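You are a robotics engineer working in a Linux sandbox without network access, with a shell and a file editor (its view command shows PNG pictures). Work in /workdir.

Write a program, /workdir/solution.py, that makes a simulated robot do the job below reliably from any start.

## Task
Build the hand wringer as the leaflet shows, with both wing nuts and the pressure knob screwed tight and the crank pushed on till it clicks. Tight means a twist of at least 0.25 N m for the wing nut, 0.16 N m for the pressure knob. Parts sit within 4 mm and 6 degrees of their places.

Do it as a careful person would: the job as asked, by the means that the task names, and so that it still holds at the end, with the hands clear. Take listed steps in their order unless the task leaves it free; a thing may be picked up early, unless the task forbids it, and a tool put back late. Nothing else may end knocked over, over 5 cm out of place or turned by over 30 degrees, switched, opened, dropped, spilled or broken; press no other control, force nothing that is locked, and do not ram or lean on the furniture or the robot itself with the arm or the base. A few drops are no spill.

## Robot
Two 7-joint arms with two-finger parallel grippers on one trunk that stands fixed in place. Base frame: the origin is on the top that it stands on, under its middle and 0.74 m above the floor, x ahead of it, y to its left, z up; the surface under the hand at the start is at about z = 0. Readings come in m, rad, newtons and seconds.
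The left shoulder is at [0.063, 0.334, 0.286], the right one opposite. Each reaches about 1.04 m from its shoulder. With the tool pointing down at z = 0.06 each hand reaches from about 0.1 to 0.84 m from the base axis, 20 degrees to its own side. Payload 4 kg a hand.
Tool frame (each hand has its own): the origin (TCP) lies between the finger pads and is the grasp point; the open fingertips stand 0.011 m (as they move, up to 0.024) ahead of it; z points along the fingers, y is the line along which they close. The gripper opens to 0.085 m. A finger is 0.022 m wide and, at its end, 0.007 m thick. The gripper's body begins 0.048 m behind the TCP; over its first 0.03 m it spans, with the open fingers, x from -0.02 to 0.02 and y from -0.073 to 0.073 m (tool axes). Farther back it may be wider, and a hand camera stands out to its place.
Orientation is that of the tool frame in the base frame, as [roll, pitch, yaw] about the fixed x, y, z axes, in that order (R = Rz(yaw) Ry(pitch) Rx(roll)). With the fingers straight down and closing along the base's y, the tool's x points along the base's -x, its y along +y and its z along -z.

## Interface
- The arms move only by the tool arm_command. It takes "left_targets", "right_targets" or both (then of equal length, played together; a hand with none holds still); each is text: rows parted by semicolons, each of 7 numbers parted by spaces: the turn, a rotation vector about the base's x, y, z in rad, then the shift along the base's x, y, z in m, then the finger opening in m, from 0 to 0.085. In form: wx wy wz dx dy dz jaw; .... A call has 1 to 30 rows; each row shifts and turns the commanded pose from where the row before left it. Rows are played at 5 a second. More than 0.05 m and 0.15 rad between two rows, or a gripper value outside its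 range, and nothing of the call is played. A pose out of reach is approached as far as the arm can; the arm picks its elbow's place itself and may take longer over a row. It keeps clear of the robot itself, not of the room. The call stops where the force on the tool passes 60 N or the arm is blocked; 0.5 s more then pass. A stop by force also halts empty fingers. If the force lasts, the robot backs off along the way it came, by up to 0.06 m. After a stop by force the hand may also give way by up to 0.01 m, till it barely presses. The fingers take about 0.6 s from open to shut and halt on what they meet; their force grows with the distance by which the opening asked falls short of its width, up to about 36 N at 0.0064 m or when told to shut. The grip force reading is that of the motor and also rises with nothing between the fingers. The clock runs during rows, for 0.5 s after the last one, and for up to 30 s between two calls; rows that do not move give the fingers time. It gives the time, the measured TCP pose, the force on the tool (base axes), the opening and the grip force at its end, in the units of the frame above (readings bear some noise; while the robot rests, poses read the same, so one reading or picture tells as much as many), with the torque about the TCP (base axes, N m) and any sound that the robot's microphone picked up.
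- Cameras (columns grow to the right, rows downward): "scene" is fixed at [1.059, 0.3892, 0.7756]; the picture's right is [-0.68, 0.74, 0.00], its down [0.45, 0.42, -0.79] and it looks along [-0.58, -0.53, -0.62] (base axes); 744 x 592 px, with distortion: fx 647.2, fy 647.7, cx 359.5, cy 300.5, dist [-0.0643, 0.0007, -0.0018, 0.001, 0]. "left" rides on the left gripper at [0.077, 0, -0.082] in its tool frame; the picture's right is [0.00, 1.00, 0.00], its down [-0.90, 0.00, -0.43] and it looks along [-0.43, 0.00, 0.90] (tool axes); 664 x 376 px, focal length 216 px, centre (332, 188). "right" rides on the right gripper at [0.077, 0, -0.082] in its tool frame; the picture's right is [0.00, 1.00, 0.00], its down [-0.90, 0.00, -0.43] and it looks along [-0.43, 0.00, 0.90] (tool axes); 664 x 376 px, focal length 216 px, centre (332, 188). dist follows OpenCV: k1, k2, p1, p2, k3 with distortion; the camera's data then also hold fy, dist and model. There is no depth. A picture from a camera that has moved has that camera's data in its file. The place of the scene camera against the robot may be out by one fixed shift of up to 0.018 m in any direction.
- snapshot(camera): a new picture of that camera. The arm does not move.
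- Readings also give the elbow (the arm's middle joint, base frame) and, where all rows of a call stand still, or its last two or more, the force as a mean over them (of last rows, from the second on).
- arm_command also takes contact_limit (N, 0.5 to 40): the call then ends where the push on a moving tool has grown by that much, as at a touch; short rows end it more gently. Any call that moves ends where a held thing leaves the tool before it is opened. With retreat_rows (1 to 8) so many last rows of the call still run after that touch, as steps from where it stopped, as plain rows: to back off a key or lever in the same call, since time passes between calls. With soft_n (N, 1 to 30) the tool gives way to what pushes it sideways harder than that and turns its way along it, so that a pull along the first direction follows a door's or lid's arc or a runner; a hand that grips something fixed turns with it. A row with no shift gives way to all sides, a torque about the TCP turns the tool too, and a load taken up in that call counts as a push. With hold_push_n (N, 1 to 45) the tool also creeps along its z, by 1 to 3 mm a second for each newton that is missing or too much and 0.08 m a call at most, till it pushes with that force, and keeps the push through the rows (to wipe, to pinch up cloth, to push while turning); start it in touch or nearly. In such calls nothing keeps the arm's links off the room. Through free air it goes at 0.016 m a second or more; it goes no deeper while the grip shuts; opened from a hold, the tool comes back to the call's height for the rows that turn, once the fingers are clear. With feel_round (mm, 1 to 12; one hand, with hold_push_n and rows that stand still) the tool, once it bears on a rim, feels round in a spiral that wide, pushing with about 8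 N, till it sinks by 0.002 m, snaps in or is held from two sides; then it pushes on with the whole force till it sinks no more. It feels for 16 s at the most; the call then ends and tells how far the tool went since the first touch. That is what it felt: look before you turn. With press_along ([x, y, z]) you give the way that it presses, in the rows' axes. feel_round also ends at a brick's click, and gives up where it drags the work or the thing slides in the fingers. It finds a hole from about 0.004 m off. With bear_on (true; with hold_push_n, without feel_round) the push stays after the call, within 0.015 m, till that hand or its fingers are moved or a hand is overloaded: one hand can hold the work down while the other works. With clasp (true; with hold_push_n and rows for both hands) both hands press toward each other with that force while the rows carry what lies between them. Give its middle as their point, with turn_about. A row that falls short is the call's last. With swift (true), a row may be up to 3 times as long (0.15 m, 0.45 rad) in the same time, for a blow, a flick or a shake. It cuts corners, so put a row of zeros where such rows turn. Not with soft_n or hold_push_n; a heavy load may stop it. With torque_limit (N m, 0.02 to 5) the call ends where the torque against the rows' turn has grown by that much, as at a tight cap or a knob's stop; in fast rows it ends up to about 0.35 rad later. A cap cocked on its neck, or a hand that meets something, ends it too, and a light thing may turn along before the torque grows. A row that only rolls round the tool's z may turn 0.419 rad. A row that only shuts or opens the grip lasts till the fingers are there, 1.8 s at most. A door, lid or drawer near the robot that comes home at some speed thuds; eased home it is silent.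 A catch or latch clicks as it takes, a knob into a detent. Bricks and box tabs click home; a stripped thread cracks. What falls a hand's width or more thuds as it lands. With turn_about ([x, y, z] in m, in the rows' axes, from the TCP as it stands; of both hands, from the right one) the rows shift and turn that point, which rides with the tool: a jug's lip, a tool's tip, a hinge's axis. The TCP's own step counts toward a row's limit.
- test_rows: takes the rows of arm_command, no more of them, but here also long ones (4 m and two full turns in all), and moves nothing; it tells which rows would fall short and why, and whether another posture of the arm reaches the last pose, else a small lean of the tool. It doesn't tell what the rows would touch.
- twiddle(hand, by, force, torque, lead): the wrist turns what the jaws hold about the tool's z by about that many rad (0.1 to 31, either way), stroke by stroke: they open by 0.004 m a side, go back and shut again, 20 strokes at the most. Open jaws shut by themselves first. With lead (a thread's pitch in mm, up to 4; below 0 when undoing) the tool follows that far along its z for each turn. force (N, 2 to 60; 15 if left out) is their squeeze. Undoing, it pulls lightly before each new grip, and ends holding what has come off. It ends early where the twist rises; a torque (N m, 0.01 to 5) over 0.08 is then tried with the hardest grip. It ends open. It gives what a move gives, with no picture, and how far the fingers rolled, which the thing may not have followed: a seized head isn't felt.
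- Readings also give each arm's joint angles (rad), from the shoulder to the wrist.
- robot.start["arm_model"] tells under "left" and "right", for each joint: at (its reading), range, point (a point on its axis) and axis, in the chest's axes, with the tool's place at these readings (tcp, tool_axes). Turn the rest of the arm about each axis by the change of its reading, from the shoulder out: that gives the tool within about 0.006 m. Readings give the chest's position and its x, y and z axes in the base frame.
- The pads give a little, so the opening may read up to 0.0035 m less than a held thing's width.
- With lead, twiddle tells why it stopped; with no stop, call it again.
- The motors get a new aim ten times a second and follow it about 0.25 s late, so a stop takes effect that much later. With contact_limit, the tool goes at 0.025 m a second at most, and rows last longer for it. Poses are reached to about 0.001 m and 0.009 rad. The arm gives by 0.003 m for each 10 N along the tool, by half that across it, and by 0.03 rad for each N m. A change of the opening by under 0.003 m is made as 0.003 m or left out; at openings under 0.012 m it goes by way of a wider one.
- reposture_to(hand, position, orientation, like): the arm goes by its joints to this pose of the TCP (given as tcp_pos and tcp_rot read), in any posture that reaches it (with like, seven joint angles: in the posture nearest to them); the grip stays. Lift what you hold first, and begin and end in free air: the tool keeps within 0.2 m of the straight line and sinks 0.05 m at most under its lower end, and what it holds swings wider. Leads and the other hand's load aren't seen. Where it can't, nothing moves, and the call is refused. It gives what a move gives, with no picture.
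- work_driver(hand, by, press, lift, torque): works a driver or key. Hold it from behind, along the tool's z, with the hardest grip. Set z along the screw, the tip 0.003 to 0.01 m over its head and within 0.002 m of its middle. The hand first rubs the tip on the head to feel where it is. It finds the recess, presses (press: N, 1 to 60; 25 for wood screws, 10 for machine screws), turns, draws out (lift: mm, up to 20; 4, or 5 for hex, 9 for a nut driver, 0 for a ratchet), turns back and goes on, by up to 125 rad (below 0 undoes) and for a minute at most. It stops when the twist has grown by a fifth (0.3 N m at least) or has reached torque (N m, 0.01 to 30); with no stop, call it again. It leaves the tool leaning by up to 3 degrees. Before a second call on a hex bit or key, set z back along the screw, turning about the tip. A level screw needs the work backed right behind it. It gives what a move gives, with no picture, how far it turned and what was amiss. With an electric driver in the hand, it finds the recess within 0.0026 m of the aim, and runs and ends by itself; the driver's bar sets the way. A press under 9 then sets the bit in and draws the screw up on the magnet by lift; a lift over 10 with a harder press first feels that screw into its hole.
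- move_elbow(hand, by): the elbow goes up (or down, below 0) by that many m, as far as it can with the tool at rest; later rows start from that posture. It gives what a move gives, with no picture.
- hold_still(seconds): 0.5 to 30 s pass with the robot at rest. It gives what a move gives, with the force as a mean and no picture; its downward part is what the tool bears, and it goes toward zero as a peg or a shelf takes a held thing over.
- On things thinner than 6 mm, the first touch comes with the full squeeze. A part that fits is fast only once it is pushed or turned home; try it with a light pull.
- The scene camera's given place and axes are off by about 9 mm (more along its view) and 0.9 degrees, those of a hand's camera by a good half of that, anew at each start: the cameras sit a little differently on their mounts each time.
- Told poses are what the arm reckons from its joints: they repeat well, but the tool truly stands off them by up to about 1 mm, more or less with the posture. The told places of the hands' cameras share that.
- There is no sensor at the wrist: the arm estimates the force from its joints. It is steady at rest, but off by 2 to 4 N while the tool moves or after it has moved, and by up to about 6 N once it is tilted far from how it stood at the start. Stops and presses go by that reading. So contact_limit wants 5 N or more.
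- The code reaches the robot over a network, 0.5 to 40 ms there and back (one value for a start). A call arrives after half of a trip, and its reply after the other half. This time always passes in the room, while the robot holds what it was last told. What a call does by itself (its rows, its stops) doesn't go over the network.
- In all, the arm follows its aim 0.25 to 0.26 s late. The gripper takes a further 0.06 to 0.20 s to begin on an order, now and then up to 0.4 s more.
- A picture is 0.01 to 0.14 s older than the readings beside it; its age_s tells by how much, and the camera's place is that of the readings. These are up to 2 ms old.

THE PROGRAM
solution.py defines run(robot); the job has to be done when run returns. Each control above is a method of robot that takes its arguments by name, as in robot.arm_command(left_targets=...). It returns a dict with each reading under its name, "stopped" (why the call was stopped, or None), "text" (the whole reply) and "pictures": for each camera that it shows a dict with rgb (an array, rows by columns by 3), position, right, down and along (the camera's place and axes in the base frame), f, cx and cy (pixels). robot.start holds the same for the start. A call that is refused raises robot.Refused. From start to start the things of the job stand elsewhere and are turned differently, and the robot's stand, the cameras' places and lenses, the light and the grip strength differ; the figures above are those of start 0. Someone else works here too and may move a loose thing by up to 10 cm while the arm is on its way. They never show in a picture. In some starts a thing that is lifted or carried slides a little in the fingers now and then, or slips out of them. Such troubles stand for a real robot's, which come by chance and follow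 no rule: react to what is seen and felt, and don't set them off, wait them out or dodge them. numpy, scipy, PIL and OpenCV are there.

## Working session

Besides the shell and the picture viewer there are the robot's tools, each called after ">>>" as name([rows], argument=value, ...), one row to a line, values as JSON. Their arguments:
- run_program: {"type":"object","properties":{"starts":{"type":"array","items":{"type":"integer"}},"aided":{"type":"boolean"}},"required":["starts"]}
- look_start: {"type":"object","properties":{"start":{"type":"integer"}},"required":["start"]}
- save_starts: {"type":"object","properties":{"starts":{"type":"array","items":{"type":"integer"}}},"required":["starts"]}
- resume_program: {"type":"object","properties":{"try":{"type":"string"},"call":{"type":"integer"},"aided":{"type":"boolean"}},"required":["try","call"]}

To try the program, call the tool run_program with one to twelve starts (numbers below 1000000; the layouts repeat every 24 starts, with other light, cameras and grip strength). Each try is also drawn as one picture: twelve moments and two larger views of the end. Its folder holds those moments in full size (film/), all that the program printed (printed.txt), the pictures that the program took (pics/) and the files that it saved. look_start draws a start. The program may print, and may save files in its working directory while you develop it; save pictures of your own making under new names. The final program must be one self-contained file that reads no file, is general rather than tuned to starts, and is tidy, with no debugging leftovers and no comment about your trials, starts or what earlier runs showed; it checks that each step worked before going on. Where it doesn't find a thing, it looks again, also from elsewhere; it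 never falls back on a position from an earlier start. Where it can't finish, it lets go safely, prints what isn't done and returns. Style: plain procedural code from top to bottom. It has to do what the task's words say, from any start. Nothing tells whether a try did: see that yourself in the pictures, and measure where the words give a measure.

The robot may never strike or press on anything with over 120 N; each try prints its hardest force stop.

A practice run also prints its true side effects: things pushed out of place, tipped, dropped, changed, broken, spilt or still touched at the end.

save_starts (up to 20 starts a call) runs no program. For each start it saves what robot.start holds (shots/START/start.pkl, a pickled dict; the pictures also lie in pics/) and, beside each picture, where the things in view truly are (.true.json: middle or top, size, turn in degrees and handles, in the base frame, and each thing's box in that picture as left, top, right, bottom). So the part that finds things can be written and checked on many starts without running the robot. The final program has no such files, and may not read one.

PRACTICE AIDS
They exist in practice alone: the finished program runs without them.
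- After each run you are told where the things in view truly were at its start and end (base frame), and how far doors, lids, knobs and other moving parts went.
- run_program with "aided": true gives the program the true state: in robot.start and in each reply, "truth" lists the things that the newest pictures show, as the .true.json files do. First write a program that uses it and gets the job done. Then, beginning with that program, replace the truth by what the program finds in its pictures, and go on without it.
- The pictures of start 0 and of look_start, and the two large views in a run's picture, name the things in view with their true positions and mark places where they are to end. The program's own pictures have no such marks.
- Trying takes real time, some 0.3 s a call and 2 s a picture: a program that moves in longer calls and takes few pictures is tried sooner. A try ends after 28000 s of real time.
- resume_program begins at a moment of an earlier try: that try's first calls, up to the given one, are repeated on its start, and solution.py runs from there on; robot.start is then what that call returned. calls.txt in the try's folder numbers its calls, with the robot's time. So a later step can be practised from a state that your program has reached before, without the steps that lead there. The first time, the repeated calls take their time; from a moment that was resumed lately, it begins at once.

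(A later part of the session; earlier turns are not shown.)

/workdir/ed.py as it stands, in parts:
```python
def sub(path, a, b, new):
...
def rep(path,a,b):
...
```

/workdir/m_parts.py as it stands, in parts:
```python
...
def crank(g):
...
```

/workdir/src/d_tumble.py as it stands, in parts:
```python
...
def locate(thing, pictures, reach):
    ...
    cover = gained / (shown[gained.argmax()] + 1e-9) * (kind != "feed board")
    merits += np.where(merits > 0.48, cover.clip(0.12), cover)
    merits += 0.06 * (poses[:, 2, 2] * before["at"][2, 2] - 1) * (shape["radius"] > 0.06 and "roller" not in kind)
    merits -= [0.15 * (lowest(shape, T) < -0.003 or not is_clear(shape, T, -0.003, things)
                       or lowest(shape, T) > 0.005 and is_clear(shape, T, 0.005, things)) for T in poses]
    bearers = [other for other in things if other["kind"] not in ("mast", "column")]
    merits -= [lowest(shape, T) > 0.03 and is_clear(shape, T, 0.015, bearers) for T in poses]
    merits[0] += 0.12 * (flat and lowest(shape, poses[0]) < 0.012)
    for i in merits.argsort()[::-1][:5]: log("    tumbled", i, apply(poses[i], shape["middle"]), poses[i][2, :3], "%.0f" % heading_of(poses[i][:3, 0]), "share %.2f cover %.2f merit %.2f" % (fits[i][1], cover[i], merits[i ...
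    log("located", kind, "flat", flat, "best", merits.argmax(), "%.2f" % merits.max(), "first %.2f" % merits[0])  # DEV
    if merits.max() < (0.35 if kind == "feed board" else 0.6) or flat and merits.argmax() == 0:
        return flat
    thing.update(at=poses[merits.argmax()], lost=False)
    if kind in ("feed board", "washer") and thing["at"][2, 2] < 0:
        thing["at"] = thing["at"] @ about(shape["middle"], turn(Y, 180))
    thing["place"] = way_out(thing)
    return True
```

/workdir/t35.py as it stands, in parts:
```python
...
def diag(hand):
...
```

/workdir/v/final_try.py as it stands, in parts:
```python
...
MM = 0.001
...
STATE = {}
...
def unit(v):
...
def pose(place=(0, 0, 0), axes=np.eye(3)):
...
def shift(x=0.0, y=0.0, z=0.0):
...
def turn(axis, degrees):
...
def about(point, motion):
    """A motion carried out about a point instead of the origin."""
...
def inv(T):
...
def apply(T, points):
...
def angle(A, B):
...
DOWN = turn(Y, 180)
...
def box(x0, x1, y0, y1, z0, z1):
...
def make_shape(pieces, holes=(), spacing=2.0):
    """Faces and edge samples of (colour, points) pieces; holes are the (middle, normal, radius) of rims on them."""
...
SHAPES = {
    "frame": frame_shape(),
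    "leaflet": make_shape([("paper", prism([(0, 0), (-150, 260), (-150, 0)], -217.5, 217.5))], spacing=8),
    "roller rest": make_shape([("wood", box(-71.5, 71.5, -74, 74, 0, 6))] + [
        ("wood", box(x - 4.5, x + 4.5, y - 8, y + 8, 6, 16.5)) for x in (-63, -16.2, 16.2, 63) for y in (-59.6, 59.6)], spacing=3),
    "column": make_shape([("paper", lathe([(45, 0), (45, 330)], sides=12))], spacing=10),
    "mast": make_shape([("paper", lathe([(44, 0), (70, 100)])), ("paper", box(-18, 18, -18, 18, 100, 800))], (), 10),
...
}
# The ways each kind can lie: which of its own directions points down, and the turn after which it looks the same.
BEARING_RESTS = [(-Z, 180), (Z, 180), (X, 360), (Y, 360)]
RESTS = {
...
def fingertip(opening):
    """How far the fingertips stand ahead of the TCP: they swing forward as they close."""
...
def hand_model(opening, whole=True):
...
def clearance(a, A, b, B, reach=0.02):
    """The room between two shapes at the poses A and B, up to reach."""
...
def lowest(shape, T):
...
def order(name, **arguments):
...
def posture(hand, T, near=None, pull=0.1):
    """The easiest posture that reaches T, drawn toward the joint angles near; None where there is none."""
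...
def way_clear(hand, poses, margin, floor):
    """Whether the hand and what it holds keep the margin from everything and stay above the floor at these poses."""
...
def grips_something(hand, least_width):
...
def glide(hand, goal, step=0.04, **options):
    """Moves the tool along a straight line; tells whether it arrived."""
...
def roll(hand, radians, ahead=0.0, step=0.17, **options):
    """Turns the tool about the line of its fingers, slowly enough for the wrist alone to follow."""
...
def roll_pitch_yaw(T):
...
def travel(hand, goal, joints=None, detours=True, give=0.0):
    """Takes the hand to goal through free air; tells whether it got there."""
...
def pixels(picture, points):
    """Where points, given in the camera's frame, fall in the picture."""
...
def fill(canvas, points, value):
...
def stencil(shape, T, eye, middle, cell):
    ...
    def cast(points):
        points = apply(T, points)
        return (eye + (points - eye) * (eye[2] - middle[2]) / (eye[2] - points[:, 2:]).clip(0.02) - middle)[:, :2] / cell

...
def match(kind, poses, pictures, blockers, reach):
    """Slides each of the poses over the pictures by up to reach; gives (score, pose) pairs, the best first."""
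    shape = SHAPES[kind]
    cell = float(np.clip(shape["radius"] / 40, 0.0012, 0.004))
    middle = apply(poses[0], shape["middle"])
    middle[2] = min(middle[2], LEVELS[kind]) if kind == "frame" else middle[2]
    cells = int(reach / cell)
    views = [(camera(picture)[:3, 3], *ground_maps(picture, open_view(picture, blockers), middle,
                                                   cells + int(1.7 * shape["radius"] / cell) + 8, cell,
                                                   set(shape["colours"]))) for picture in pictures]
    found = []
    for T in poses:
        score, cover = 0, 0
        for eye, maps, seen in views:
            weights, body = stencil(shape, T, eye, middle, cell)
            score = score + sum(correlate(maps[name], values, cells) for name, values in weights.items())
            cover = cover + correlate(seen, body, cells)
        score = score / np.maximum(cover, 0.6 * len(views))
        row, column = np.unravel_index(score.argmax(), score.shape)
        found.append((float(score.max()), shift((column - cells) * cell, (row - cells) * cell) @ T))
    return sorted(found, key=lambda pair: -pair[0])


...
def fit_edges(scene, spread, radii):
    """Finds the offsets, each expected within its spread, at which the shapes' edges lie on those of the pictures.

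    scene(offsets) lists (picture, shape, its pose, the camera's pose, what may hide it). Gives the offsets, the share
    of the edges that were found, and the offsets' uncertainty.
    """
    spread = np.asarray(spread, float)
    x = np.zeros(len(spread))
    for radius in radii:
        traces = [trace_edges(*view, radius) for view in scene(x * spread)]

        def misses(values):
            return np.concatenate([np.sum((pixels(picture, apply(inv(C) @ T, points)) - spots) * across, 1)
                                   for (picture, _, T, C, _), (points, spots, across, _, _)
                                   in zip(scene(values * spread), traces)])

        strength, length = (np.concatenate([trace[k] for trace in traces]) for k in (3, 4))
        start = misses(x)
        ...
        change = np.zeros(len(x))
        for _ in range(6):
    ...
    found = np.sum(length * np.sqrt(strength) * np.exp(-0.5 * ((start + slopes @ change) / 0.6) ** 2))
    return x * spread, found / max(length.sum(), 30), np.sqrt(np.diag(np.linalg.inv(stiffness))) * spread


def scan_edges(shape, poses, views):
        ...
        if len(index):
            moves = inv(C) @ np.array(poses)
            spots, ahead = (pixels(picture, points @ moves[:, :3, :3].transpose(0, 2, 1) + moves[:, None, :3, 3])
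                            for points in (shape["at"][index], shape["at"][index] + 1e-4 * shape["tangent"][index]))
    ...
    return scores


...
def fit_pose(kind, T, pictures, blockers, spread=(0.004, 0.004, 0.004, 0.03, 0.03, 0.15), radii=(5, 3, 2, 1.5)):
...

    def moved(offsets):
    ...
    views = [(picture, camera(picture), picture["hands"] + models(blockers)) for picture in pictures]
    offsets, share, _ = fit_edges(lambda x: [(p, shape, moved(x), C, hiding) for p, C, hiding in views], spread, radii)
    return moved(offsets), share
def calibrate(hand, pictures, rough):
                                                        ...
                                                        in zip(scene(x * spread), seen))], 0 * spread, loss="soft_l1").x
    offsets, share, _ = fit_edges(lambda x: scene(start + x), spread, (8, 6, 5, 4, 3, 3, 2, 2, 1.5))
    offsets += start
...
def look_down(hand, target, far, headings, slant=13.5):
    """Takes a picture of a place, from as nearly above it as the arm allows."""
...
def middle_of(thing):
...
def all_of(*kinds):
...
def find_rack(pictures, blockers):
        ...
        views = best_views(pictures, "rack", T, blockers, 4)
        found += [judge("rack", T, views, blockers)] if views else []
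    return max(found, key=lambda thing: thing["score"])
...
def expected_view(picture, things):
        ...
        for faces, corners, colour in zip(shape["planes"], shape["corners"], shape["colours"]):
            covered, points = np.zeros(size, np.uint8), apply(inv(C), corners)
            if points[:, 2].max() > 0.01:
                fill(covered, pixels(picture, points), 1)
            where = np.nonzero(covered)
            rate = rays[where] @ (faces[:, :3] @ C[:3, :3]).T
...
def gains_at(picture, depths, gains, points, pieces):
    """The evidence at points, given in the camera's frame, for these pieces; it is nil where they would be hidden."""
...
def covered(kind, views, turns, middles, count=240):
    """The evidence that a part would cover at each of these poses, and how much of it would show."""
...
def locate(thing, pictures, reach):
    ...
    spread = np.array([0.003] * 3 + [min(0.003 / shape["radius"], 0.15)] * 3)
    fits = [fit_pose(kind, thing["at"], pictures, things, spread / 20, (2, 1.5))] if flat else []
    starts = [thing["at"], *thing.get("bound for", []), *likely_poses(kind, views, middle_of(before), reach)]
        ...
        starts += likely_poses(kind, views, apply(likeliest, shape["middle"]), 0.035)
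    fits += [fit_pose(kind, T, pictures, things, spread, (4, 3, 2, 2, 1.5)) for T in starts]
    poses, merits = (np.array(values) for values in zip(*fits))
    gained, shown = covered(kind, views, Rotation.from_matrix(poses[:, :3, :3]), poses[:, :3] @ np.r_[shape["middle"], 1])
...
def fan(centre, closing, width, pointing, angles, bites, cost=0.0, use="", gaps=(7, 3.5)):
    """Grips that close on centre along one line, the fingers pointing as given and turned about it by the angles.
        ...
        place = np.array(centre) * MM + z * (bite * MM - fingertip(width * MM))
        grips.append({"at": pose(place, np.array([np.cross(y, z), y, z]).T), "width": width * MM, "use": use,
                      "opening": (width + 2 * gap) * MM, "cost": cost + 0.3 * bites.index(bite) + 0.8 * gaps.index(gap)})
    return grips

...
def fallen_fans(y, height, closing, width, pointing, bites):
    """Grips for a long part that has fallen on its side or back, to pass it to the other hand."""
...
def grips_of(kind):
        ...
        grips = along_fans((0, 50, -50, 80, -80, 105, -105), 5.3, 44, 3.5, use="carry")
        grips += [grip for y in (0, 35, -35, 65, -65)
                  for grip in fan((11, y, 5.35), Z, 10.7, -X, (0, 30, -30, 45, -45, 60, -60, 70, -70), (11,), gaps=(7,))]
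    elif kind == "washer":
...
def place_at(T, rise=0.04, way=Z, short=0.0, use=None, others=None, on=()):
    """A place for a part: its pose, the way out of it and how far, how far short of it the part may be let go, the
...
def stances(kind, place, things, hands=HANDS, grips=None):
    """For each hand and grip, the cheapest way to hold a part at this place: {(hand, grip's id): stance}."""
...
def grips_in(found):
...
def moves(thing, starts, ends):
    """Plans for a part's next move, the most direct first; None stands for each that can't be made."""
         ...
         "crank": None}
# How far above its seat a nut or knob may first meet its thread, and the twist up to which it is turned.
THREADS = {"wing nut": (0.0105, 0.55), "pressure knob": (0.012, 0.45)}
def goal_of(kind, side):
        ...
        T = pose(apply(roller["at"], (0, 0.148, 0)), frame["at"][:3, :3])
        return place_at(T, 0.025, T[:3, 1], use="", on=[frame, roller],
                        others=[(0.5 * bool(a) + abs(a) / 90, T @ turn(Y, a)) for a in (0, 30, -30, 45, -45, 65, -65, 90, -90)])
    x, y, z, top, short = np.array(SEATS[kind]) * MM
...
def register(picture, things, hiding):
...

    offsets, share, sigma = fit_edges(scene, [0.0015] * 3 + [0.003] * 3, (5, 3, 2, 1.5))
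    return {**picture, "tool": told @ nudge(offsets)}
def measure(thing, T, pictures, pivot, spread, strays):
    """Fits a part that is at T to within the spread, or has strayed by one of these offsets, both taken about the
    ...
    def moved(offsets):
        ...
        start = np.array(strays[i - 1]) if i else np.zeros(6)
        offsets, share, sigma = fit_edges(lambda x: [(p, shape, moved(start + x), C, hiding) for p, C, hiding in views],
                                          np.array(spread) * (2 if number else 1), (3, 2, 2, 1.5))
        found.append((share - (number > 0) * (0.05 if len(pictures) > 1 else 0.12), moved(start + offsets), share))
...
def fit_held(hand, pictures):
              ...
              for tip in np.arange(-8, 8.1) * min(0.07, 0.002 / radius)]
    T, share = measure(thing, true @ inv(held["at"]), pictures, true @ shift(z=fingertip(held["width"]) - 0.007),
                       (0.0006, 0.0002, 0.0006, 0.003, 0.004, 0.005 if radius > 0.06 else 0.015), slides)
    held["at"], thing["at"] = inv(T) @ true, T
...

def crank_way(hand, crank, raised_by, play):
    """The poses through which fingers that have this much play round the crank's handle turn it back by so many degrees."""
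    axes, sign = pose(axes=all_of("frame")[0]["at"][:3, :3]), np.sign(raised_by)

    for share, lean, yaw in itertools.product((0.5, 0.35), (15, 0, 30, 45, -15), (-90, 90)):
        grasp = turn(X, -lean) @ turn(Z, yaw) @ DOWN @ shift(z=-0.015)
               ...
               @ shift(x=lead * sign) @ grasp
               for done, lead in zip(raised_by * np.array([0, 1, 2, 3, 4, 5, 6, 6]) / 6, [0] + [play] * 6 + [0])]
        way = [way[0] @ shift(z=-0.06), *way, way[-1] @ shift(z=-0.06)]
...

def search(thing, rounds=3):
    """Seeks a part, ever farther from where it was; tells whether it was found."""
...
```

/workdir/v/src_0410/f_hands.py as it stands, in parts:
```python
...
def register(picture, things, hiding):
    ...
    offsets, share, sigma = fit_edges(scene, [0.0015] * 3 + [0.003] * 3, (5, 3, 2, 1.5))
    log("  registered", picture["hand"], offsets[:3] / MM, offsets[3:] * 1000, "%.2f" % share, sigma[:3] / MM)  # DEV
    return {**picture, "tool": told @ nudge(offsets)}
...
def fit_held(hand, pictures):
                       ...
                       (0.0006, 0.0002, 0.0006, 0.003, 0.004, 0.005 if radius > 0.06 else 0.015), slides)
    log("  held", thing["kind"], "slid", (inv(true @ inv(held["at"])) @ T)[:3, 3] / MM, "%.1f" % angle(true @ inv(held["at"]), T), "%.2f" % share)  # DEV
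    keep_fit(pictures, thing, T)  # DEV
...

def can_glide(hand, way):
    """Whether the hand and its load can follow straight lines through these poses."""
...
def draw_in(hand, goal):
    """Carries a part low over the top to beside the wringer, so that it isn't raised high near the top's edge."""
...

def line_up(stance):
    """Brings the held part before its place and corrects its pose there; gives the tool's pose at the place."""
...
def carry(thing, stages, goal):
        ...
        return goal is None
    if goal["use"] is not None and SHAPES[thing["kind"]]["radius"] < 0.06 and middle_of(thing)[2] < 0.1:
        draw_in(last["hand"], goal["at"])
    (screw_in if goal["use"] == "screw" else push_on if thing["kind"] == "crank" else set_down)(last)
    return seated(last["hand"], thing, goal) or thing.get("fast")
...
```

>>> resume_program(try="037_start149", call=475)

```text
start 149: the program ran to its end; ended at 1791 s after 339 calls; force stops 0; side effects: none; picture: runs/040_start149/film.png
truly, at the start (base frame, m): drip pan middle [0.488, 0.142, 0.011], turned -152.0 degrees; lower bearing middle [0.498, -0.385, 0.013], turned 59.0 degrees; upper bearing middle [0.467, -0.476, 0.013], turned -179.0 degrees; lower bearing middle [0.314, -0.481, 0.013], turned 69.0 degrees; upper bearing middle [0.449, -0.276, 0.013], turned -91.0 degrees; lower roller middle [0.404, -0.554, 0.026], turned 90.0 degrees; upper roller middle [0.421, -0.634, 0.026], turned 90.0 degrees; leaf spring middle [0.311, 0.165, 0.01], turned -72.0 degrees; top bar middle [0.368, -0.807, 0.01], turned 1.0 degrees; wringer washer middle [0.554, -0.26, 0.017], turned 103.0 degrees; wringer washer middle [0.542, -0.208, 0.017], turned 103.0 degrees; feed board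 middle [0.262, -0.057, 0.006], turned -175.0 degrees; wing nut middle [0.411, -0.484, 0.011], turned -144.0 degrees; wing nut middle [0.441, -0.107, 0.011], turned 161.0 degrees; pressure knob middle [0.594, -0.219, 0.017], turned 115.0 degrees; wringer crank middle [0.5, -0.014, 0.012], turned 74.0 degrees
truly, at the end (base frame, m): drip pan middle [0.325, -0.291, 0.027], turned -90.0 degrees; lower bearing middle [0.325, -0.403, 0.069], turned 90.0 degrees; upper bearing middle [0.325, -0.179, 0.127], turned -90.0 degrees; lower bearing middle [0.326, -0.179, 0.069], turned 90.0 degrees; upper bearing middle [0.325, -0.402, 0.127], turned 90.0 degrees; lower roller middle [0.325, -0.275, 0.078], turned 0.0 degrees; upper roller middle [0.324, -0.291, 0.118], turned 180.0 degrees; leaf spring middle [0.326, -0.291, 0.149], turned -90.0 degrees; top bar middle [0.325, -0.29, 0.175], turned -90.0 degrees; wringer washer middle [0.305, -0.178, 0.178], turned -77.0 degrees; feed board middle [0.381, -0.29, 0.086], turned -90.0 degrees; wing nut middle [0.306, -0.178, 0.19], turned 112.0 degrees; wing nut middle [0.344, -0.402, 0.19], turned -123.0 degrees; pressure knob middle [0.325, -0.29, 0.185], turned 133.0 degrees; wringer crank middle [0.325, -0.11, 0.052], turned -1.0 degrees; leaflet middle [0.066, -0.641, 0.133], turned 95.0 degrees
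The wringer is built.
```

>>> resume_program(try="037_start155", call=220)

```text
start 155: the program ran to its end; ended at 690 s after 90 calls; force stops 0; side effects: none; picture: runs/041_start155/film.png
truly, at the start (base frame, m): drip pan middle [0.441, 0.249, 0.011], turned -73.0 degrees; lower bearing middle [0.54, -0.367, 0.013], turned 97.0 degrees; upper bearing middle [0.229, -0.317, 0.013], turned 13.0 degrees; lower bearing middle [0.529, -0.428, 0.013], turned -50.0 degrees; upper bearing middle [0.605, -0.383, 0.013], turned 29.0 degrees; lower roller middle [0.355, -0.513, 0.026], turned 100.0 degrees; upper roller middle [0.386, -0.589, 0.026], turned 100.0 degrees; leaf spring middle [0.425, 0.095, 0.01], turned -180.0 degrees; top bar middle [0.446, -0.751, 0.01], turned -14.0 degrees; wringer washer middle [0.577, -0.218, 0.017], turned 89.0 degrees; wringer washer middle [0.577, -0.164, 0.017], turned 89.0 degrees; feed board middle [0.396, -0.001, 0.006], turned 175.0 degrees; wing nut middle [0.403, -0.065, 0.011], turned -167.0 degrees; wing nut middle [0.511, -0.126, 0.011], turned 47.0 degrees; pressure knob middle [0.59, 0.026, 0.017], turned -173.0 degrees; wringer crank middle [0.61, 0.109, 0.012], turned -114.0 degrees
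truly, at the end (base frame, m): drip pan middle [0.376, -0.239, 0.027], turned 90.0 degrees; lower bearing middle [0.375, -0.128, 0.069], turned 90.0 degrees; upper bearing middle [0.374, -0.352, 0.127], turned 90.0 degrees; lower bearing middle [0.375, -0.352, 0.069], turned -90.0 degrees; upper bearing middle [0.375, -0.128, 0.126], turned -90.0 degrees; lower roller middle [0.375, -0.223, 0.078], turned 0.0 degrees; upper roller middle [0.374, -0.24, 0.118], turned 180.0 degrees; leaf spring middle [0.376, -0.24, 0.149], turned -90.0 degrees; top bar middle [0.375, -0.24, 0.175], turned -90.0 degrees; wringer washer middle [0.577, -0.218, 0.017], turned 89.0 degrees; wringer washer middle [0.577, -0.164, 0.017], turned 89.0 degrees; feed board middle [0.396, -0.001, 0.006], turned 175.0 degrees; wing nut middle [0.403, -0.065, 0.011], turned -167.0 degrees; wing nut middle [0.511, -0.126, 0.011], turned 47.0 degrees; pressure knob middle [0.59, 0.026, 0.017], turned -173.0 degrees; wringer crank middle [0.61, 0.109, 0.012], turned -114.0 degrees
The wringer is built.
```

>>> resume_program(try="037_start156", call=419)

```text
start 156: the program ran to its end; ended at 1754 s after 371 calls; force stops 0; side effects: none; picture: runs/042_start156/film.png
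truly, at the start (base frame, m): drip pan middle [0.353, 0.215, 0.011], turned 17.0 degrees; lower bearing middle [0.21, -0.333, 0.013], turned -36.0 degrees; upper bearing middle [0.547, -0.43, 0.013], turned -131.0 degrees; lower bearing middle [0.454, -0.409, 0.013], turned 48.0 degrees; upper bearing middle [0.584, -0.539, 0.013], turned -106.0 degrees; lower roller middle [0.388, -0.542, 0.026], turned 90.0 degrees; upper roller middle [0.404, -0.622, 0.026], turned 90.0 degrees; leaf spring middle [0.433, 0.05, 0.01], turned 170.0 degrees; top bar middle [0.341, -0.754, 0.01], turned -20.0 degrees; wringer washer middle [0.513, -0.273, 0.017], turned 69.0 degrees; wringer washer middle [0.532, -0.222, 0.017], turned 69.0 degrees; feed board middle [0.337, -0.051, 0.006], turned -167.0 degrees; wing nut middle [0.506, -0.361, 0.011], turned -78.0 degrees; wing nut middle [0.443, -0.213, 0.011], turned 82.0 degrees; pressure knob middle [0.428, -0.066, 0.017], turned 104.0 degrees; wringer crank middle [0.528, -0.058, 0.012], turned 180.0 degrees
truly, at the end (base frame, m): drip pan middle [0.324, -0.29, 0.027], turned 90.0 degrees; upper bearing middle [0.325, -0.402, 0.127], turned -90.0 degrees; lower bearing middle [0.325, -0.402, 0.069], turned -90.0 degrees; upper bearing middle [0.325, -0.178, 0.126], turned -90.0 degrees; lower roller middle [0.326, -0.273, 0.078], turned 0.0 degrees; upper roller middle [0.324, -0.29, 0.118], turned 0.0 degrees; leaf spring middle [0.326, -0.29, 0.149], turned 90.0 degrees; top bar middle [0.325, -0.29, 0.175], turned -90.0 degrees; wringer washer middle [0.344, -0.402, 0.178], turned -38.0 degrees; wringer washer middle [0.306, -0.178, 0.178], turned -67.0 degrees; feed board middle [0.337, -0.051, 0.006], turned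 -167.0 degrees; wing nut middle [0.344, -0.402, 0.19], turned 49.0 degrees; wing nut middle [0.306, -0.178, 0.19], turned -71.0 degrees; pressure knob middle [0.325, -0.29, 0.185], turned -62.0 degrees; wringer crank middle [0.528, -0.058, 0.012], turned 180.0 degrees; roller rest middle [0.404, -0.582, 0.008], turned 90.0 degrees
Trying again: the wing nut slipped out of the fingers.
The wringer is built.
```

>>> resume_program(try="037_start159", call=479)

```text
start 159: the program ran to its end; ended at 1779 s after 337 calls; force stops 0; side effects: none; picture: runs/043_start159/film.png
truly, at the start (base frame, m): drip pan middle [0.439, 0.212, 0.011], turned -99.0 degrees; lower bearing middle [0.545, -0.574, 0.013], turned -58.0 degrees; upper bearing middle [0.552, -0.434, 0.013], turned -73.0 degrees; lower bearing middle [0.199, -0.4, 0.013], turned -79.0 degrees; upper bearing middle [0.462, -0.388, 0.013], turned 159.0 degrees; lower roller middle [0.334, -0.541, 0.026], turned 80.0 degrees; upper roller middle [0.337, -0.623, 0.026], turned 80.0 degrees; leaf spring middle [0.353, 0.04, 0.01], turned 180.0 degrees; top bar middle [0.417, -0.775, 0.01], turned 26.0 degrees; wringer washer middle [0.558, -0.294, 0.017], turned 92.0 degrees; wringer washer middle [0.557, -0.24, 0.017], turned 92.0 degrees; feed board middle [0.402, -0.035, 0.006], turned -177.0 degrees; wing nut middle [0.391, -0.447, 0.011], turned -131.0 degrees; wing nut middle [0.231, -0.081, 0.011], turned -42.0 degrees; pressure knob middle [0.42, -0.04, 0.028], turned 156.0 degrees; wringer crank middle [0.422, -0.159, 0.034], turned 101.0 degrees
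truly, at the end (base frame, m): drip pan middle [0.325, -0.288, 0.027], turned 90.0 degrees; lower bearing middle [0.325, -0.403, 0.069], turned -90.0 degrees; upper bearing middle [0.325, -0.179, 0.127], turned -90.0 degrees; lower bearing middle [0.324, -0.179, 0.069], turned 90.0 degrees; upper bearing middle [0.325, -0.402, 0.127], turned -90.0 degrees; lower roller middle [0.325, -0.275, 0.078], turned -180.0 degrees; upper roller middle [0.326, -0.292, 0.118], turned 0.0 degrees; leaf spring middle [0.324, -0.291, 0.149], turned -90.0 degrees; top bar middle [0.325, -0.29, 0.175], turned 90.0 degrees; feed board middle [0.381, -0.29, 0.086], turned 90.0 degrees; wing nut middle [0.306, -0.178, 0.19], turned -75.0 degrees; wing nut middle [0.344, -0.402, 0.19], turned -109.0 degrees; pressure knob middle [0.325, -0.29, 0.185], turned -57.0 degrees; wringer crank middle [0.325, -0.11, 0.052], turned -180.0 degrees; roller rest middle [0.343, -0.584, 0.008], turned 80.0 degrees; leaflet middle [0.064, -0.669, 0.133], turned 88.0 degrees
Trying again: the wing nut slipped out of the fingers.
The wringer is built.
```

```bash
cd /workdir && python3 - <<'EOF'
from ed import *
import re
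T='src/d_tumble.py'
s=open(F).read()
if 'def can_glide' in s:
    sub(F,'def can_glide','def line_up','')
    rep(F,'''    if goal["use"] is not None and SHAPES[thing["kind"]]["radius"] < 0.06 and middle_of(thing)[2] < 0.1:
        draw_in(last["hand"], goal["at"])
''','')
EOF
grep -n "draw_in\|can_glide" src/*.py
diff <(cat v/src_0300/f_hands.py) src/f_hands.py | head -30; grep -n "\broll(" src/*.py | cut -c1-140; for f in src/[a-y]_*.py; do grep -n -v '# DEV$' $f | awk -v f=$f '{l=$0; sub(/^[0-9]+:/,"",l); if (length(l)>120) print f":"$0}'; done | cut -c1-175
```

```text
src/b_motion.py:197:def roll(hand, radians, ahead=0.0, step=0.17, **options):
src/f_hands.py:288:            roll(hand, 0.08, step=0.05)
src/f_hands.py:290:            roll(hand, rest, 0.0005 * rest, 0.125, torque_limit=0.42)
src/f_hands.py:327:        roll(hand, -np.pi)
src/a_head.py:191:    walls = [wall * (side, side, 1) for wall in (box(25.8, 28.8, -97.8, 97.8, 0, 21.7), box(-26.8, 26.8, 96.8, 99.8, 0, 21.7))
src/a_head.py:201:        ("wood", box(x - 4.5, x + 4.5, y - 8, y + 8, 6, 16.5)) for x in (-63, -16.2, 16.2, 63) for y in (-59.6, 59.6)], spacing=3),
src/a_head.py:232:    "frame": [(-Z, 360)], "leaflet": [(-Z, 180)], "rack": [(-Z, 360)], "drip pan": [(-Z, 180)], "feed board": [(-Z, 180)],
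src/b_motion.py:223:            reply = order("reposture_to", hand=hand, position=(T[:3, 3] - STATE[hand]["bias"]).tolist(), like=like.tolist(),
src/c_sight.py:88:    return {colour: odds[colour] / (0.75 * odds[colour] + rest - (colour == "wood") * odds["wood"]) for colour in colours}
src/c_sight.py:126:        return (eye + (points - eye) * (eye[2] - middle[2]) / (eye[2] - points[:, 2:]).clip(0.02) - middle)[:, :2] / cell
src/c_sight.py:249:        if len(index) and np.linalg.norm(np.cross(unit(points - eye), other["middle"] - eye), axis=1).min() < other["radius"]:
src/d_survey.py:288:    """Seeks a thing within reach of where it was, asking for this share of its usual score; tells whether it was found."""
src/d_tumble.py:86:    merits = np.max([sum(gains_at(picture, depths, gains, apply(C, spots), piece) for picture, C, depths, gains in views)
src/d_tumble.py:103:    return poses + [T @ about(shape["middle"] + points.mean(0), turn(axis, 180)) for T in poses[:2] for axis in (X, Y, Z)]
src/d_tumble.py:120:    """Seeks a part within reach of where it was, lying flat or on or against other things; tells whether it was found."""
src/d_tumble.py:134:    gained, shown = covered(kind, views, Rotation.from_matrix(poses[:, :3, :3]), poses[:, :3] @ np.r_[shape["middle"], 1])
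src/e_plan.py:15:                      "opening": (width + 2 * gap) * MM, "cost": cost + 0.3 * bites.index(bite) + 0.8 * gaps.index(gap)})
src/e_plan.py:27:    return [grip for side in (1, -1) for grip in fan((0, side * y, height), unit(closing * (1, side, 1)), width, pointing,
src/e_plan.py:35:        grips = [grip for x in (0, 6, -6) for grip in fan((x, 0, 13), Y, 29.6, -Z, (*around, 20, -20), (1, 5), abs(x) / 60)]
src/e_plan.py:49:        grips += fallen_fans(45, 6, X, 56, Z, (4,)) + fallen_fans(45, 6, Z, 12, X, (-10,)) + fallen_fans(45, 6, Z, 12, -X, (-10,))
src/e_plan.py:53:                  for grip in fan((11, y, 5.35), Z, 10.7, -X, (0, 30, -30, 45, -45, 60, -60, 70, -70), (11,), gaps=(7,))]
src/e_plan.py:56:        grips += [grip for x in (0, 4, 7.5) for grip in fan((x, 0, 1.25), Y, 22.2, -Z, (0,), (-0.8,), 5 + x / 3, "light")]
src/e_plan.py:59:        grips += fan((0, 0, 16.5), X, 37.5, -Z, around, (4,), 1) + fan((0, 0, 8), X, 38, -Z, (90, -90), (2.6, 1.6, 0.6), 1)
src/e_plan.py:71:    return [grip for grip in grips if all(clearance(hand_model(opening), grip["at"], SHAPES[kind], np.eye(4), 0.002) > room
src/e_plan.py:72:                                          for opening, room in ((grip["width"] + 0.003, 0.0003), (grip["opening"], 0.0015)))]
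src/e_plan.py:79:    centres = [middle_of(thing)] + [apply(thing["at"], piece.mean(0)) for piece in shape["corners"] if thing["kind"] == "crank"]
src/e_plan.py:106:    """What it costs to hold a part at T with this grip, and how far short of T the hand has to stop; None if it can't."""
src/e_plan.py:194:    """Poses with room on the top for a part that lies as in one of these: the handiest first, or those out of the way."""
src/e_plan.py:234:        here = stances(kind, place, things, takers, grips) if passed else stances(kind, place, things, HANDS, grips_in(starts))
src/e_plan.py:335:    for tilt, aside, y, roll, heading in itertools.product((0, 20, 35, 50), (0, 0.006), along, (0, 90, 180), range(0, 360, 20)):
src/e_plan.py:338:        end = pose(spot) @ turn(Z, heading) @ shift(x=aside) @ turn(Y, tilt) @ shift(-edge, 0, fingertip(0)) @ turn(Z, roll) @ DOWN
src/e_plan.py:369:SEATS = {"drip pan": (0, 0, 15.1, 173, 0), "lower bearing": (0, 112.1, 55.6, 173, 40), "lower roller": (0, 0, 77.3, 182, 0),
src/e_plan.py:372:         "wing nut": (-19, 112, 179.2, 202, 0), "pressure knob": (0, 0, 161, 193, 0), "feed board": (56, 0, 80.7, 104, 0),
src/e_plan.py:385:                        others=[(0.5 * bool(a) + abs(a) / 90, T @ turn(Y, a)) for a in (0, 30, -30, 45, -45, 65, -65, 90, -90)])
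src/f_hands.py:63:        if len(starts) < 5 and all(np.abs(apply(poses[i] - poses[k], shape["points"])).max() > 0.0025 for k in starts[1:]):
src/f_hands.py:117:    if grips_something(hand, least) and width < grip["width"] + 0.002 and "left the tool" not in str(STATE["reading"]["stopped"]):
src/f_hands.py:152:        return glide(hand, shift(z=max(0, 0.0008 - lowest(hand_model(grip["width"]), end))) @ end, 0.01, contact_limit=14)
src/f_hands.py:176:        if glide(hand, pose(stance["place"]["rise"] * stance["place"]["way"]) @ STATE[hand]["aim"], 0.015, **care) or not care:
src/f_hands.py:221:        sooner = max(0, stance["at"][2, 3] - lowest(hand_model(held["width"]), end) - aim) * (held["thing"]["kind"] == "washer")
src/f_hands.py:362:    """The poses through which fingers that have this much play round the crank's handle turn it back by so many degrees."""
src/f_hands.py:367:        way = [pose(apply(crank["at"] @ turn(Y, -done), (0, 0.052, -0.055))) @ axes @ turn(Y, share * (raised_by - done))
src/f_hands.py:391:        for hand, way in ((hand, way) for hand in HANDS for way in crank_way(hand, crank, raised_by, 0.007 + 0.001 * attempt)):
src/f_hands.py:431:    first, second = sorted(HANDS, key=lambda hand: np.linalg.norm(STATE[hand]["shoulder"] - middle) + 0.2 * (hand == "left"))
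src/f_hands.py:432:    for hand, aside, far, reach in ((first, 0.07, 0.27, 0.17), (first, 0.17, 0.36, 0.35), (second, 0.2, 0.4, 0.6))[:rounds]:
src/f_hands.py:436:            pictures += look_down(hand, middle + apply(turn(Z, heading), aside * X), far, (heading, heading + 90, heading - 90))
src/f_hands.py:469:    hand = min(HANDS, key=lambda hand: np.linalg.norm(STATE[hand]["shoulder"] - middle_of(rack)) + 0.2 * (hand == "left"))
src/f_hands.py:472:    follow(rack, look_down(hand, middle_of(rack), 0.2, headings) + look_down(hand, middle_of(rack), 0.24, headings + 90))
src/f_hands.py:494:            if posture(hand, end) is not None and way_clear(hand, [end], 0.005, -0.001) and travel(hand, shift(z=0.06) @ end, give=0.015):
src/f_hands.py:518:    """Moves away a loose part that keeps the fingers from a part or from its goal, or draws the part out of its corner."""
```

```bash
cd /workdir && cp -r src v/src_0655 && python3 - <<'EOF'
from ed import *
T='src/d_tumble.py'
# a_head
rep(A,'''    walls = [wall * (side, side, 1) for wall in (box(25.8, 28.8, -97.8, 97.8, 0, 21.7), box(-26.8, 26.8, 96.8, 99.8, 0, 21.7))
             for side in (1, -1)]
''','''    flank, end = box(25.8, 28.8, -97.8, 97.8, 0, 21.7), box(-26.8, 26.8, 96.8, 99.8, 0, 21.7)
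    walls = [wall * (side, side, 1) for wall in (flank, end) for side in (1, -1)]
''')
rep(A,'''make_shape([("wood", box(-71.5, 71.5, -74, 74, 0, 6))] + [
        ("wood", box(x - 4.5, x + 4.5, y - 8, y + 8, 6, 16.5)) for x in (-63, -16.2, 16.2, 63) for y in (-59.6, 59.6)], spacing=3),''',
'''make_shape([("wood", box(-71.5, 71.5, -74, 74, 0, 6))]
                              + [("wood", box(x - 4.5, x + 4.5, y - 8, y + 8, 6, 16.5))
                                 for x in (-63, -16.2, 16.2, 63) for y in (-59.6, 59.6)], spacing=3),''')
rep(A,'''"drip pan": [(-Z, 180)], "feed board": [(-Z, 180)],
    "lower bearing": BEARING_RESTS, "upper bearing": BEARING_RESTS, "washer": [(-Z, 1)],''','''"drip pan": [(-Z, 180)],
    "feed board": [(-Z, 180)], "lower bearing": BEARING_RESTS, "upper bearing": BEARING_RESTS, "washer": [(-Z, 1)],''')
rep(A,'''# The ways each kind can lie: which of its own directions points down, and the turn after which it looks the same.
BEARING_RESTS''','''# The ways each kind can lie: which of its own directions points down, and the turn after which it looks the same.
BEARING_RESTS''')
# b_motion
rep(B,'''            reply = order("reposture_to", hand=hand, position=(T[:3, 3] - STATE[hand]["bias"]).tolist(), like=like.tolist(),
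                          orientation=roll_pitch_yaw(T))
        except STATE["robot"].Refused as refusal:''','''            reply = order("reposture_to", hand=hand, position=(T[:3, 3] - STATE[hand]["bias"]).tolist(),
                          orientation=roll_pitch_yaw(T), like=like.tolist())
        except STATE["robot"].Refused:''')
rep(B,'def roll(hand','def roll_wrist(hand')
rep(F,'   roll(hand','   roll_wrist(hand')
# c_sight
rep(C,'''    return {colour: odds[colour] / (0.75 * odds[colour] + rest - (colour == "wood") * odds["wood"]) for colour in colours}''',
'''    return {colour: odds[colour] / (0.75 * odds[colour] + rest - (colour == "wood") * odds["wood"])
            for colour in colours}''')
rep(C,'''        points = apply(T, points)
        return (eye + (points - eye) * (eye[2] - middle[2]) / (eye[2] - points[:, 2:]).clip(0.02) - middle)[:, :2] / cell''',
'''        rays = apply(T, points) - eye
        return (eye + rays * (eye[2] - middle[2]) / (-rays[:, 2:]).clip(0.02) - middle)[:, :2] / cell''')
rep(C,'''        if len(index) and np.linalg.norm(np.cross(unit(points - eye), other["middle"] - eye), axis=1).min() < other["radius"]:''',
'''        if np.any(np.linalg.norm(np.cross(unit(points - eye), other["middle"] - eye), axis=1) < other["radius"]):''')
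rep(C,'''            moves = inv(C) @ np.array(poses)
            spots, ahead = (pixels(picture, points @ moves[:, :3, :3].transpose(0, 2, 1) + moves[:, None, :3, 3])''',
'''            local = inv(C) @ np.array(poses)
            spots, ahead = (pixels(picture, points @ local[:, :3, :3].transpose(0, 2, 1) + local[:, None, :3, 3])''')
rep(C,'''    offsets, share, _ = fit_edges(lambda x: [(p, shape, moved(x), C, hiding) for p, C, hiding in views], spread, radii)''',
'''    offsets, share = fit_edges(lambda x: [(p, shape, moved(x), C, hiding) for p, C, hiding in views], spread, radii)''')
rep(C,'offsets, share, _ = fit_edges(lambda x: scene','offsets, share = fit_edges(lambda x: scene')
rep(C,''' Gives the offsets, the share
    of the edges that were found, and the offsets' uncertainty.''',''' Gives the offsets and the
    share of the edges that were found.''')
rep(C,'''found / max(length.sum(), 30), np.sqrt(np.diag(np.linalg.inv(stiffness))) * spread''','''found / max(length.sum(), 30)''')
# d_survey, d_tumble
rep(D,'''"""Seeks a thing within reach of where it was, asking for this share of its usual score; tells whether it was found."""''',
 '''"""Seeks a thing within reach of where it was; tells whether it was found with this share of its usual score."""''')
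rep(T,'''            covered, points = np.zeros''','''            mask, points = np.zeros''')
rep(T,'fill(covered, ','fill(mask, ');rep(T,'np.nonzero(covered)','np.nonzero(mask)')
rep(T,'''    merits = np.max([sum(gains_at(picture, depths, gains, apply(C, spots), piece) for picture, C, depths, gains in views)''',
'''    merits = np.max([sum(gains_at(p, depths, gains, apply(C, spots), piece) for p, C, depths, gains in views)''')
rep(T,'''    return poses + [T @ about(shape["middle"] + points.mean(0), turn(axis, 180)) for T in poses[:2] for axis in (X, Y, Z)]''',
'''    flips = [about(shape["middle"] + points.mean(0), turn(axis, 180)) for axis in (X, Y, Z)]
    return poses + [T @ flip for T in poses[:2] for flip in flips]''')
rep(T,'''"""Seeks a part within reach of where it was, lying flat or on or against other things; tells whether it was found."""''',
 '''"""Seeks a part within reach of where it was, flat or on or against other things; tells whether it was found."""''')
rep(T,'''    gained, shown = covered(kind, views, Rotation.from_matrix(poses[:, :3, :3]), poses[:, :3] @ np.r_[shape["middle"], 1])''',
'''    middles = poses[:, :3] @ np.r_[shape["middle"], 1]
    gained, shown = covered(kind, views, Rotation.from_matrix(poses[:, :3, :3]), middles)''')
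rep(T,'    fits = [','    found = [');rep(T,'    fits += [','    found += [');rep(T,'zip(*fits)','zip(*found)');rep(T,'fits[i][1]','found[i][1]')
# e_plan
rep(E,'''        grips.append({"at": pose(place, np.array([np.cross(y, z), y, z]).T), "width": width * MM, "use": use,
                      "opening": (width + 2 * gap) * MM, "cost": cost + 0.3 * bites.index(bite) + 0.8 * gaps.index(gap)})''',
'''        grips.append({"at": pose(place, np.array([np.cross(y, z), y, z]).T), "width": width * MM, "use": use,
                      "opening": (width + 2 * gap) * MM,
                      "cost": cost + 0.3 * bites.index(bite) + 0.8 * gaps.index(gap)})''')
rep(E,'''    return [grip for side in (1, -1) for grip in fan((0, side * y, height), unit(closing * (1, side, 1)), width, pointing,
                                                     (0, 30, -30), bites, 2, "carry", (7,))]''',
'''    return [grip for side in (1, -1) for grip in fan((0, side * y, height), unit(closing * (1, side, 1)), width,
                                                     pointing, (0, 30, -30), bites, 2, "carry", (7,))]''')
rep(E,'''        grips = [grip for x in (0, 6, -6) for grip in fan((x, 0, 13), Y, 29.6, -Z, (*around, 20, -20), (1, 5), abs(x) / 60)]''',
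'''        grips = [grip for x in (0, 6, -6)
                 for grip in fan((x, 0, 13), Y, 29.6, -Z, (*around, 20, -20), (1, 5), abs(x) / 60)]''')
rep(E,'''        grips += fallen_fans(45, 6, X, 56, Z, (4,)) + fallen_fans(45, 6, Z, 12, X, (-10,)) + fallen_fans(45, 6, Z, 12, -X, (-10,))''',
'''        grips += fallen_fans(45, 6, X, 56, Z, (4,))
        grips += [grip for pointing in (X, -X) for grip in fallen_fans(45, 6, Z, 12, pointing, (-10,))]''')
rep(E,'''        grips += [grip for y in (0, 35, -35, 65, -65)
                  for grip in fan((11, y, 5.35), Z, 10.7, -X, (0, 30, -30, 45, -45, 60, -60, 70, -70), (11,), gaps=(7,))]''',
'''        slants = (0, 30, -30, 45, -45, 60, -60, 70, -70)
        grips += [grip for y in (0, 35, -35, 65, -65)
                  for grip in fan((11, y, 5.35), Z, 10.7, -X, slants, (11,), gaps=(7,))]''')
rep(E,'''        grips += [grip for x in (0, 4, 7.5) for grip in fan((x, 0, 1.25), Y, 22.2, -Z, (0,), (-0.8,), 5 + x / 3, "light")]''',
'''        grips += [grip for x in (0, 4, 7.5)
                  for grip in fan((x, 0, 1.25), Y, 22.2, -Z, (0,), (-0.8,), 5 + x / 3, "light")]''')
rep(E,'''around, (4,), 1) + fan((0, 0, 8), X, 38''','''around, (4,), 1)
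        grips += fan((0, 0, 8), X, 38''')
rep(E,'''    return [grip for grip in grips if all(clearance(hand_model(opening), grip["at"], SHAPES[kind], np.eye(4), 0.002) > room
                                          for opening, room in ((grip["width"] + 0.003, 0.0003), (grip["opening"], 0.0015)))]''',
'''    return [grip for grip in grips
            if all(clearance(hand_model(opening), grip["at"], SHAPES[kind], np.eye(4), 0.002) > room
                   for opening, room in ((grip["width"] + 0.003, 0.0003), (grip["opening"], 0.0015)))]''')
rep(E,'''    centres = [middle_of(thing)] + [apply(thing["at"], piece.mean(0)) for piece in shape["corners"] if thing["kind"] == "crank"]''',
'''    centres = [middle_of(thing)]
    if thing["kind"] == "crank":
        centres += [apply(thing["at"], piece.mean(0)) for piece in shape["corners"]]''')
rep(E,'''"""What it costs to hold a part at T with this grip, and how far short of T the hand has to stop; None if it can't."""''',
 '''"""What it costs to hold a part at T with this grip, and how far short of T the hand has to stop; or None."""''')
rep(E,'''"""Poses with room on the top for a part that lies as in one of these: the handiest first, or those out of the way."""''',
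 '''"""Poses with room on the top for a part that lies as in one of these: handy ones, or ones out of the way."""''')
rep(E,'''        here = stances(kind, place, things, takers, grips) if passed else stances(kind, place, things, HANDS, grips_in(starts))''',
'''        here = stances(kind, place, things, takers if passed else HANDS, grips if passed else grips_in(starts))''')
rep(E,'''    for tilt, aside, y, roll, heading in itertools.product((0, 20, 35, 50), (0, 0.006), along, (0, 90, 180), range(0, 360, 20)):''',
'''    for tilt, aside, y, roll, heading in itertools.product((0, 20, 35, 50), (0, 0.006), along, (0, 90, 180),
                                                           range(0, 360, 20)):''')
rep(E,'''        end = pose(spot) @ turn(Z, heading) @ shift(x=aside) @ turn(Y, tilt) @ shift(-edge, 0, fingertip(0)) @ turn(Z, roll) @ DOWN''',
'''        end = (pose(spot) @ turn(Z, heading) @ shift(x=aside) @ turn(Y, tilt) @ shift(-edge, 0, fingertip(0))
               @ turn(Z, roll) @ DOWN)''')
sub(E,'SEATS = {','# How far above its seat','''SEATS = {"drip pan": (0, 0, 15.1, 173, 0), "lower bearing": (0, 112.1, 55.6, 173, 40),
         "lower roller": (0, 0, 77.3, 182, 0), "upper roller": (0, 0, 117.2, 182, 0),
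         "upper bearing": (0, 112.1, 111.8, 173, 24), "leaf spring": (0, 0, 137.8, 173, 0),
         "top bar": (0, 0, 164.7, 201, 0), "washer": (-19, 112, 176.7, 202, 8), "wing nut": (-19, 112, 179.2, 202, 0),
         "pressure knob": (0, 0, 161, 193, 0), "feed board": (56, 0, 80.7, 104, 0), "crank": None}
''')
rep(E,'''        return place_at(T, 0.025, T[:3, 1], use="", on=[frame, roller],
                        others=[(0.5 * bool(a) + abs(a) / 90, T @ turn(Y, a)) for a in (0, 30, -30, 45, -45, 65, -65, 90, -90)])''',
'''        swung = [(0.5 * bool(a) + abs(a) / 90, T @ turn(Y, a)) for a in (0, 30, -30, 45, -45, 65, -65, 90, -90)]
        return place_at(T, 0.025, T[:3, 1], use="", others=swung, on=[frame, roller])''')
# f_hands
rep(F,'''    offsets, share, sigma = fit_edges(scene, [0.0015] * 3 + [0.003] * 3, (5, 3, 2, 1.5))''','''    offsets, _ = fit_edges(scene, [0.0015] * 3 + [0.003] * 3, (5, 3, 2, 1.5))''')
rep(F,'''offsets[3:] * 1000, "%.2f" % share, sigma[:3] / MM)''','''offsets[3:] * 1000, "%.2f" % _)''')
rep(F,'''        if len(starts) < 5 and all(np.abs(apply(poses[i] - poses[k], shape["points"])).max() > 0.0025 for k in starts[1:]):''',
'''        if len(starts) < 5 and all(np.abs(apply(poses[i] - poses[k], shape["points"])).max() > 0.0025
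                                   for k in starts[1:]):''')
rep(F,'''        offsets, share, sigma = fit_edges(lambda x: [(p, shape, moved(start + x), C, hiding) for p, C, hiding in views],
                                          np.array(spread)''','''        offsets, share = fit_edges(lambda x: [(p, shape, moved(start + x), C, hiding) for p, C, hiding in views],
                                   np.array(spread)''')
rep(F,'''"%.2f" % share, sigma[:3] / MM)''','''"%.2f" % share)''')
rep(F,'''    T, share = measure(thing, true @ inv(held["at"]), pictures, true @ shift(z=fingertip(held["width"]) - 0.007),
                       (0.0006''','''    T, _ = measure(thing, true @ inv(held["at"]), pictures, true @ shift(z=fingertip(held["width"]) - 0.007),
                   (0.0006''')
rep(F,'''angle(true @ inv(held["at"]), T), "%.2f" % share)''','''angle(true @ inv(held["at"]), T), "%.2f" % _)''')
rep(F,'''    if grips_something(hand, least) and width < grip["width"] + 0.002 and "left the tool" not in str(STATE["reading"]["stopped"]):''',
'''    escaped = "left the tool" in str(STATE["reading"]["stopped"])
    if grips_something(hand, least) and width < grip["width"] + 0.002 and not escaped:''')
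rep(F,'''        return glide(hand, shift(z=max(0, 0.0008 - lowest(hand_model(grip["width"]), end))) @ end, 0.01, contact_limit=14)''',
'''        higher = max(0, 0.0008 - lowest(hand_model(grip["width"]), end))
        return glide(hand, shift(z=higher) @ end, 0.01, contact_limit=14)''')
rep(F,'''        if glide(hand, pose(stance["place"]["rise"] * stance["place"]["way"]) @ STATE[hand]["aim"], 0.015, **care) or not care:''',
'''        out = pose(stance["place"]["rise"] * stance["place"]["way"])
        if glide(hand, out @ STATE[hand]["aim"], 0.015, **care) or not care:''')
rep(F,'''        sooner = max(0, stance["at"][2, 3] - lowest(hand_model(held["width"]), end) - aim) * (held["thing"]["kind"] == "washer")''',
'''        overhang = stance["at"][2, 3] - lowest(hand_model(held["width"]), end)
        sooner = max(0, overhang - aim) if held["thing"]["kind"] == "washer" else 0''')
rep(F,'''def crank_way(hand, crank, raised_by, play):
    """The poses through which fingers that have this much play round the crank's handle turn it back by so many degrees."""
    axes, sign = pose(axes=all_of("frame")[0]["at"][:3, :3]), np.sign(raised_by)

''','''def crank_ways(hand, crank, raised_by, slack):
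    """Rows of poses along which fingers with this much slack round the crank's handle turn it back by this angle."""
    axes, sign = pose(axes=all_of("frame")[0]["at"][:3, :3]), np.sign(raised_by)
''')
rep(F,'''        way = [pose(apply(crank["at"] @ turn(Y, -done), (0, 0.052, -0.055))) @ axes @ turn(Y, share * (raised_by - done))
               @ shift(x=lead * sign) @ grasp''','''        way = [pose(apply(crank["at"] @ turn(Y, -done), (0, 0.052, -0.055))) @ axes
               @ turn(Y, share * (raised_by - done)) @ shift(x=lead * sign) @ grasp''')
rep(F,'[0] + [play] * 6','[0] + [slack] * 6')
rep(F,'''        for hand, way in ((hand, way) for hand in HANDS for way in crank_way(hand, crank, raised_by, 0.007 + 0.001 * attempt)):''',
'''        slack = 0.007 + 0.001 * attempt
        for hand, way in ((hand, way) for hand in HANDS for way in crank_ways(hand, crank, raised_by, slack)):''')
rep(F,'''def search(thing, rounds=3):''','''def nearer_first(place):
    """Both hands, the one that is handier for a place first."""
    return sorted(HANDS, key=lambda hand: np.linalg.norm(STATE[hand]["shoulder"] - place) + 0.2 * (hand == "left"))


def search(thing, rounds=3):''')
rep(F,'''    first, second = sorted(HANDS, key=lambda hand: np.linalg.norm(STATE[hand]["shoulder"] - middle) + 0.2 * (hand == "left"))
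    for hand, aside, far, reach in ((first, 0.07, 0.27, 0.17), (first, 0.17, 0.36, 0.35), (second, 0.2, 0.4, 0.6))[:rounds]:''',
'''    first, second = nearer_first(middle)
    circles = ((first, 0.07, 0.27, 0.17), (first, 0.17, 0.36, 0.35), (second, 0.2, 0.4, 0.6))
    for hand, aside, far, reach in circles[:rounds]:''')
rep(F,'''            pictures += look_down(hand, middle + apply(turn(Z, heading), aside * X), far, (heading, heading + 90, heading - 90))''',
'''            spot = middle + apply(turn(Z, heading), aside * X)
            pictures += look_down(hand, spot, far, (heading, heading + 90, heading - 90))''')
rep(F,'''    hand = min(HANDS, key=lambda hand: np.linalg.norm(STATE[hand]["shoulder"] - middle_of(rack)) + 0.2 * (hand == "left"))
''','''    middle = middle_of(rack)
    hand = nearer_first(middle)[0]
''')
rep(F,'''look_down(hand, middle_of(rack), 0.2, headings) + look_down(hand, middle_of(rack), 0.24, headings + 90))''','''look_down(hand, middle, 0.2, headings) + look_down(hand, middle, 0.24, headings + 90))''')
rep(F,'''            if posture(hand, end) is not None and way_clear(hand, [end], 0.005, -0.001) and travel(hand, shift(z=0.06) @ end, give=0.015):''',
'''            if (posture(hand, end) is not None and way_clear(hand, [end], 0.005, -0.001)
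                    and travel(hand, shift(z=0.06) @ end, give=0.015)):''')
rep(F,'''"""Moves away a loose part that keeps the fingers from a part or from its goal, or draws the part out of its corner."""''',
 '''"""Moves away a loose part that keeps the fingers from a part or its goal, or draws the part out of its corner."""''')
EOF
./build.sh final && python3 lint.py solution.py; cp solution.py v/final_try.py; ./build.sh; sed -n '/^def hand_over/,/^def wind/p' src/f_hands.py; cat psim.sh; grep -n "roll\b\|crank_way\|draw_in\|fit_edges" sim.py dev.py res.py | head
```

```text
2445 solution.py
2445 lines; over 120: 0 over 130: 0
LEFTOVER 619 # Means and spreads of log(red / green), log(blue / green) and log(green), each less that of the wooden top.
LEFTOVER 638     red, green, blue = cv2.split(np.log(rgb + 10))
2558 solution.py
def hand_over(giving, taking):
    """Passes the held part to the other hand."""
    giver, taker, grip = giving["hand"], taking["hand"], taking["grip"]
    thing = STATE[giver]["held"]["thing"]
    go(giver, giving["at"] @ STATE[giver]["held"]["at"], giving["joints"])
    set_jaw(taker, grip["opening"])
    go(taker, taking["at"] @ grip["at"] @ shift(z=-0.075), taking["joints"])
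    pictures = [take_picture(giver), take_picture(taker)]
    fit_held(giver, pictures)
    T = nearest_likeness(thing["kind"], thing["at"], taking["at"])
    end = T @ grip["at"]
    glide(taker, end @ shift(z=-0.05))
    if not (glide(taker, end, 0.01, contact_limit=14) and close_on(taker, thing, T, grip)):
        glide(taker, end @ shift(z=-0.075))
        raise RuntimeError(f"the {thing['kind']} couldn't be handed over")
    let_go(giver)
    park(giver)


def wrist_turn(hand):
    return STATE[hand]["signs"][6] * reading(hand, "joint angles")[6]


def twist(hand):
    """The torque that works against tightening."""
    return -reading(hand, "ft_torque") @ tool(hand)[:3, 2]


def wind(hand, zero, tight):
#!/bin/bash
# psim.sh names... -> runs the kinematic sim two at a time
export OMP_NUM_THREADS=1 OPENBLAS_NUM_THREADS=1
printf '%s\n' "$@" | xargs -P2 -I{} sh -c 'timeout 900 python3 sim.py {} 2>&1 | tail -12 | cut -c1-240'
sim.py:70:    roll(hand,np.pi/2-wrist_turn(hand),0,.125);R.n=getattr(R,'n',0)+1;R.grip[hand]=STATE['lastgrip'];return R.n%3==0
```

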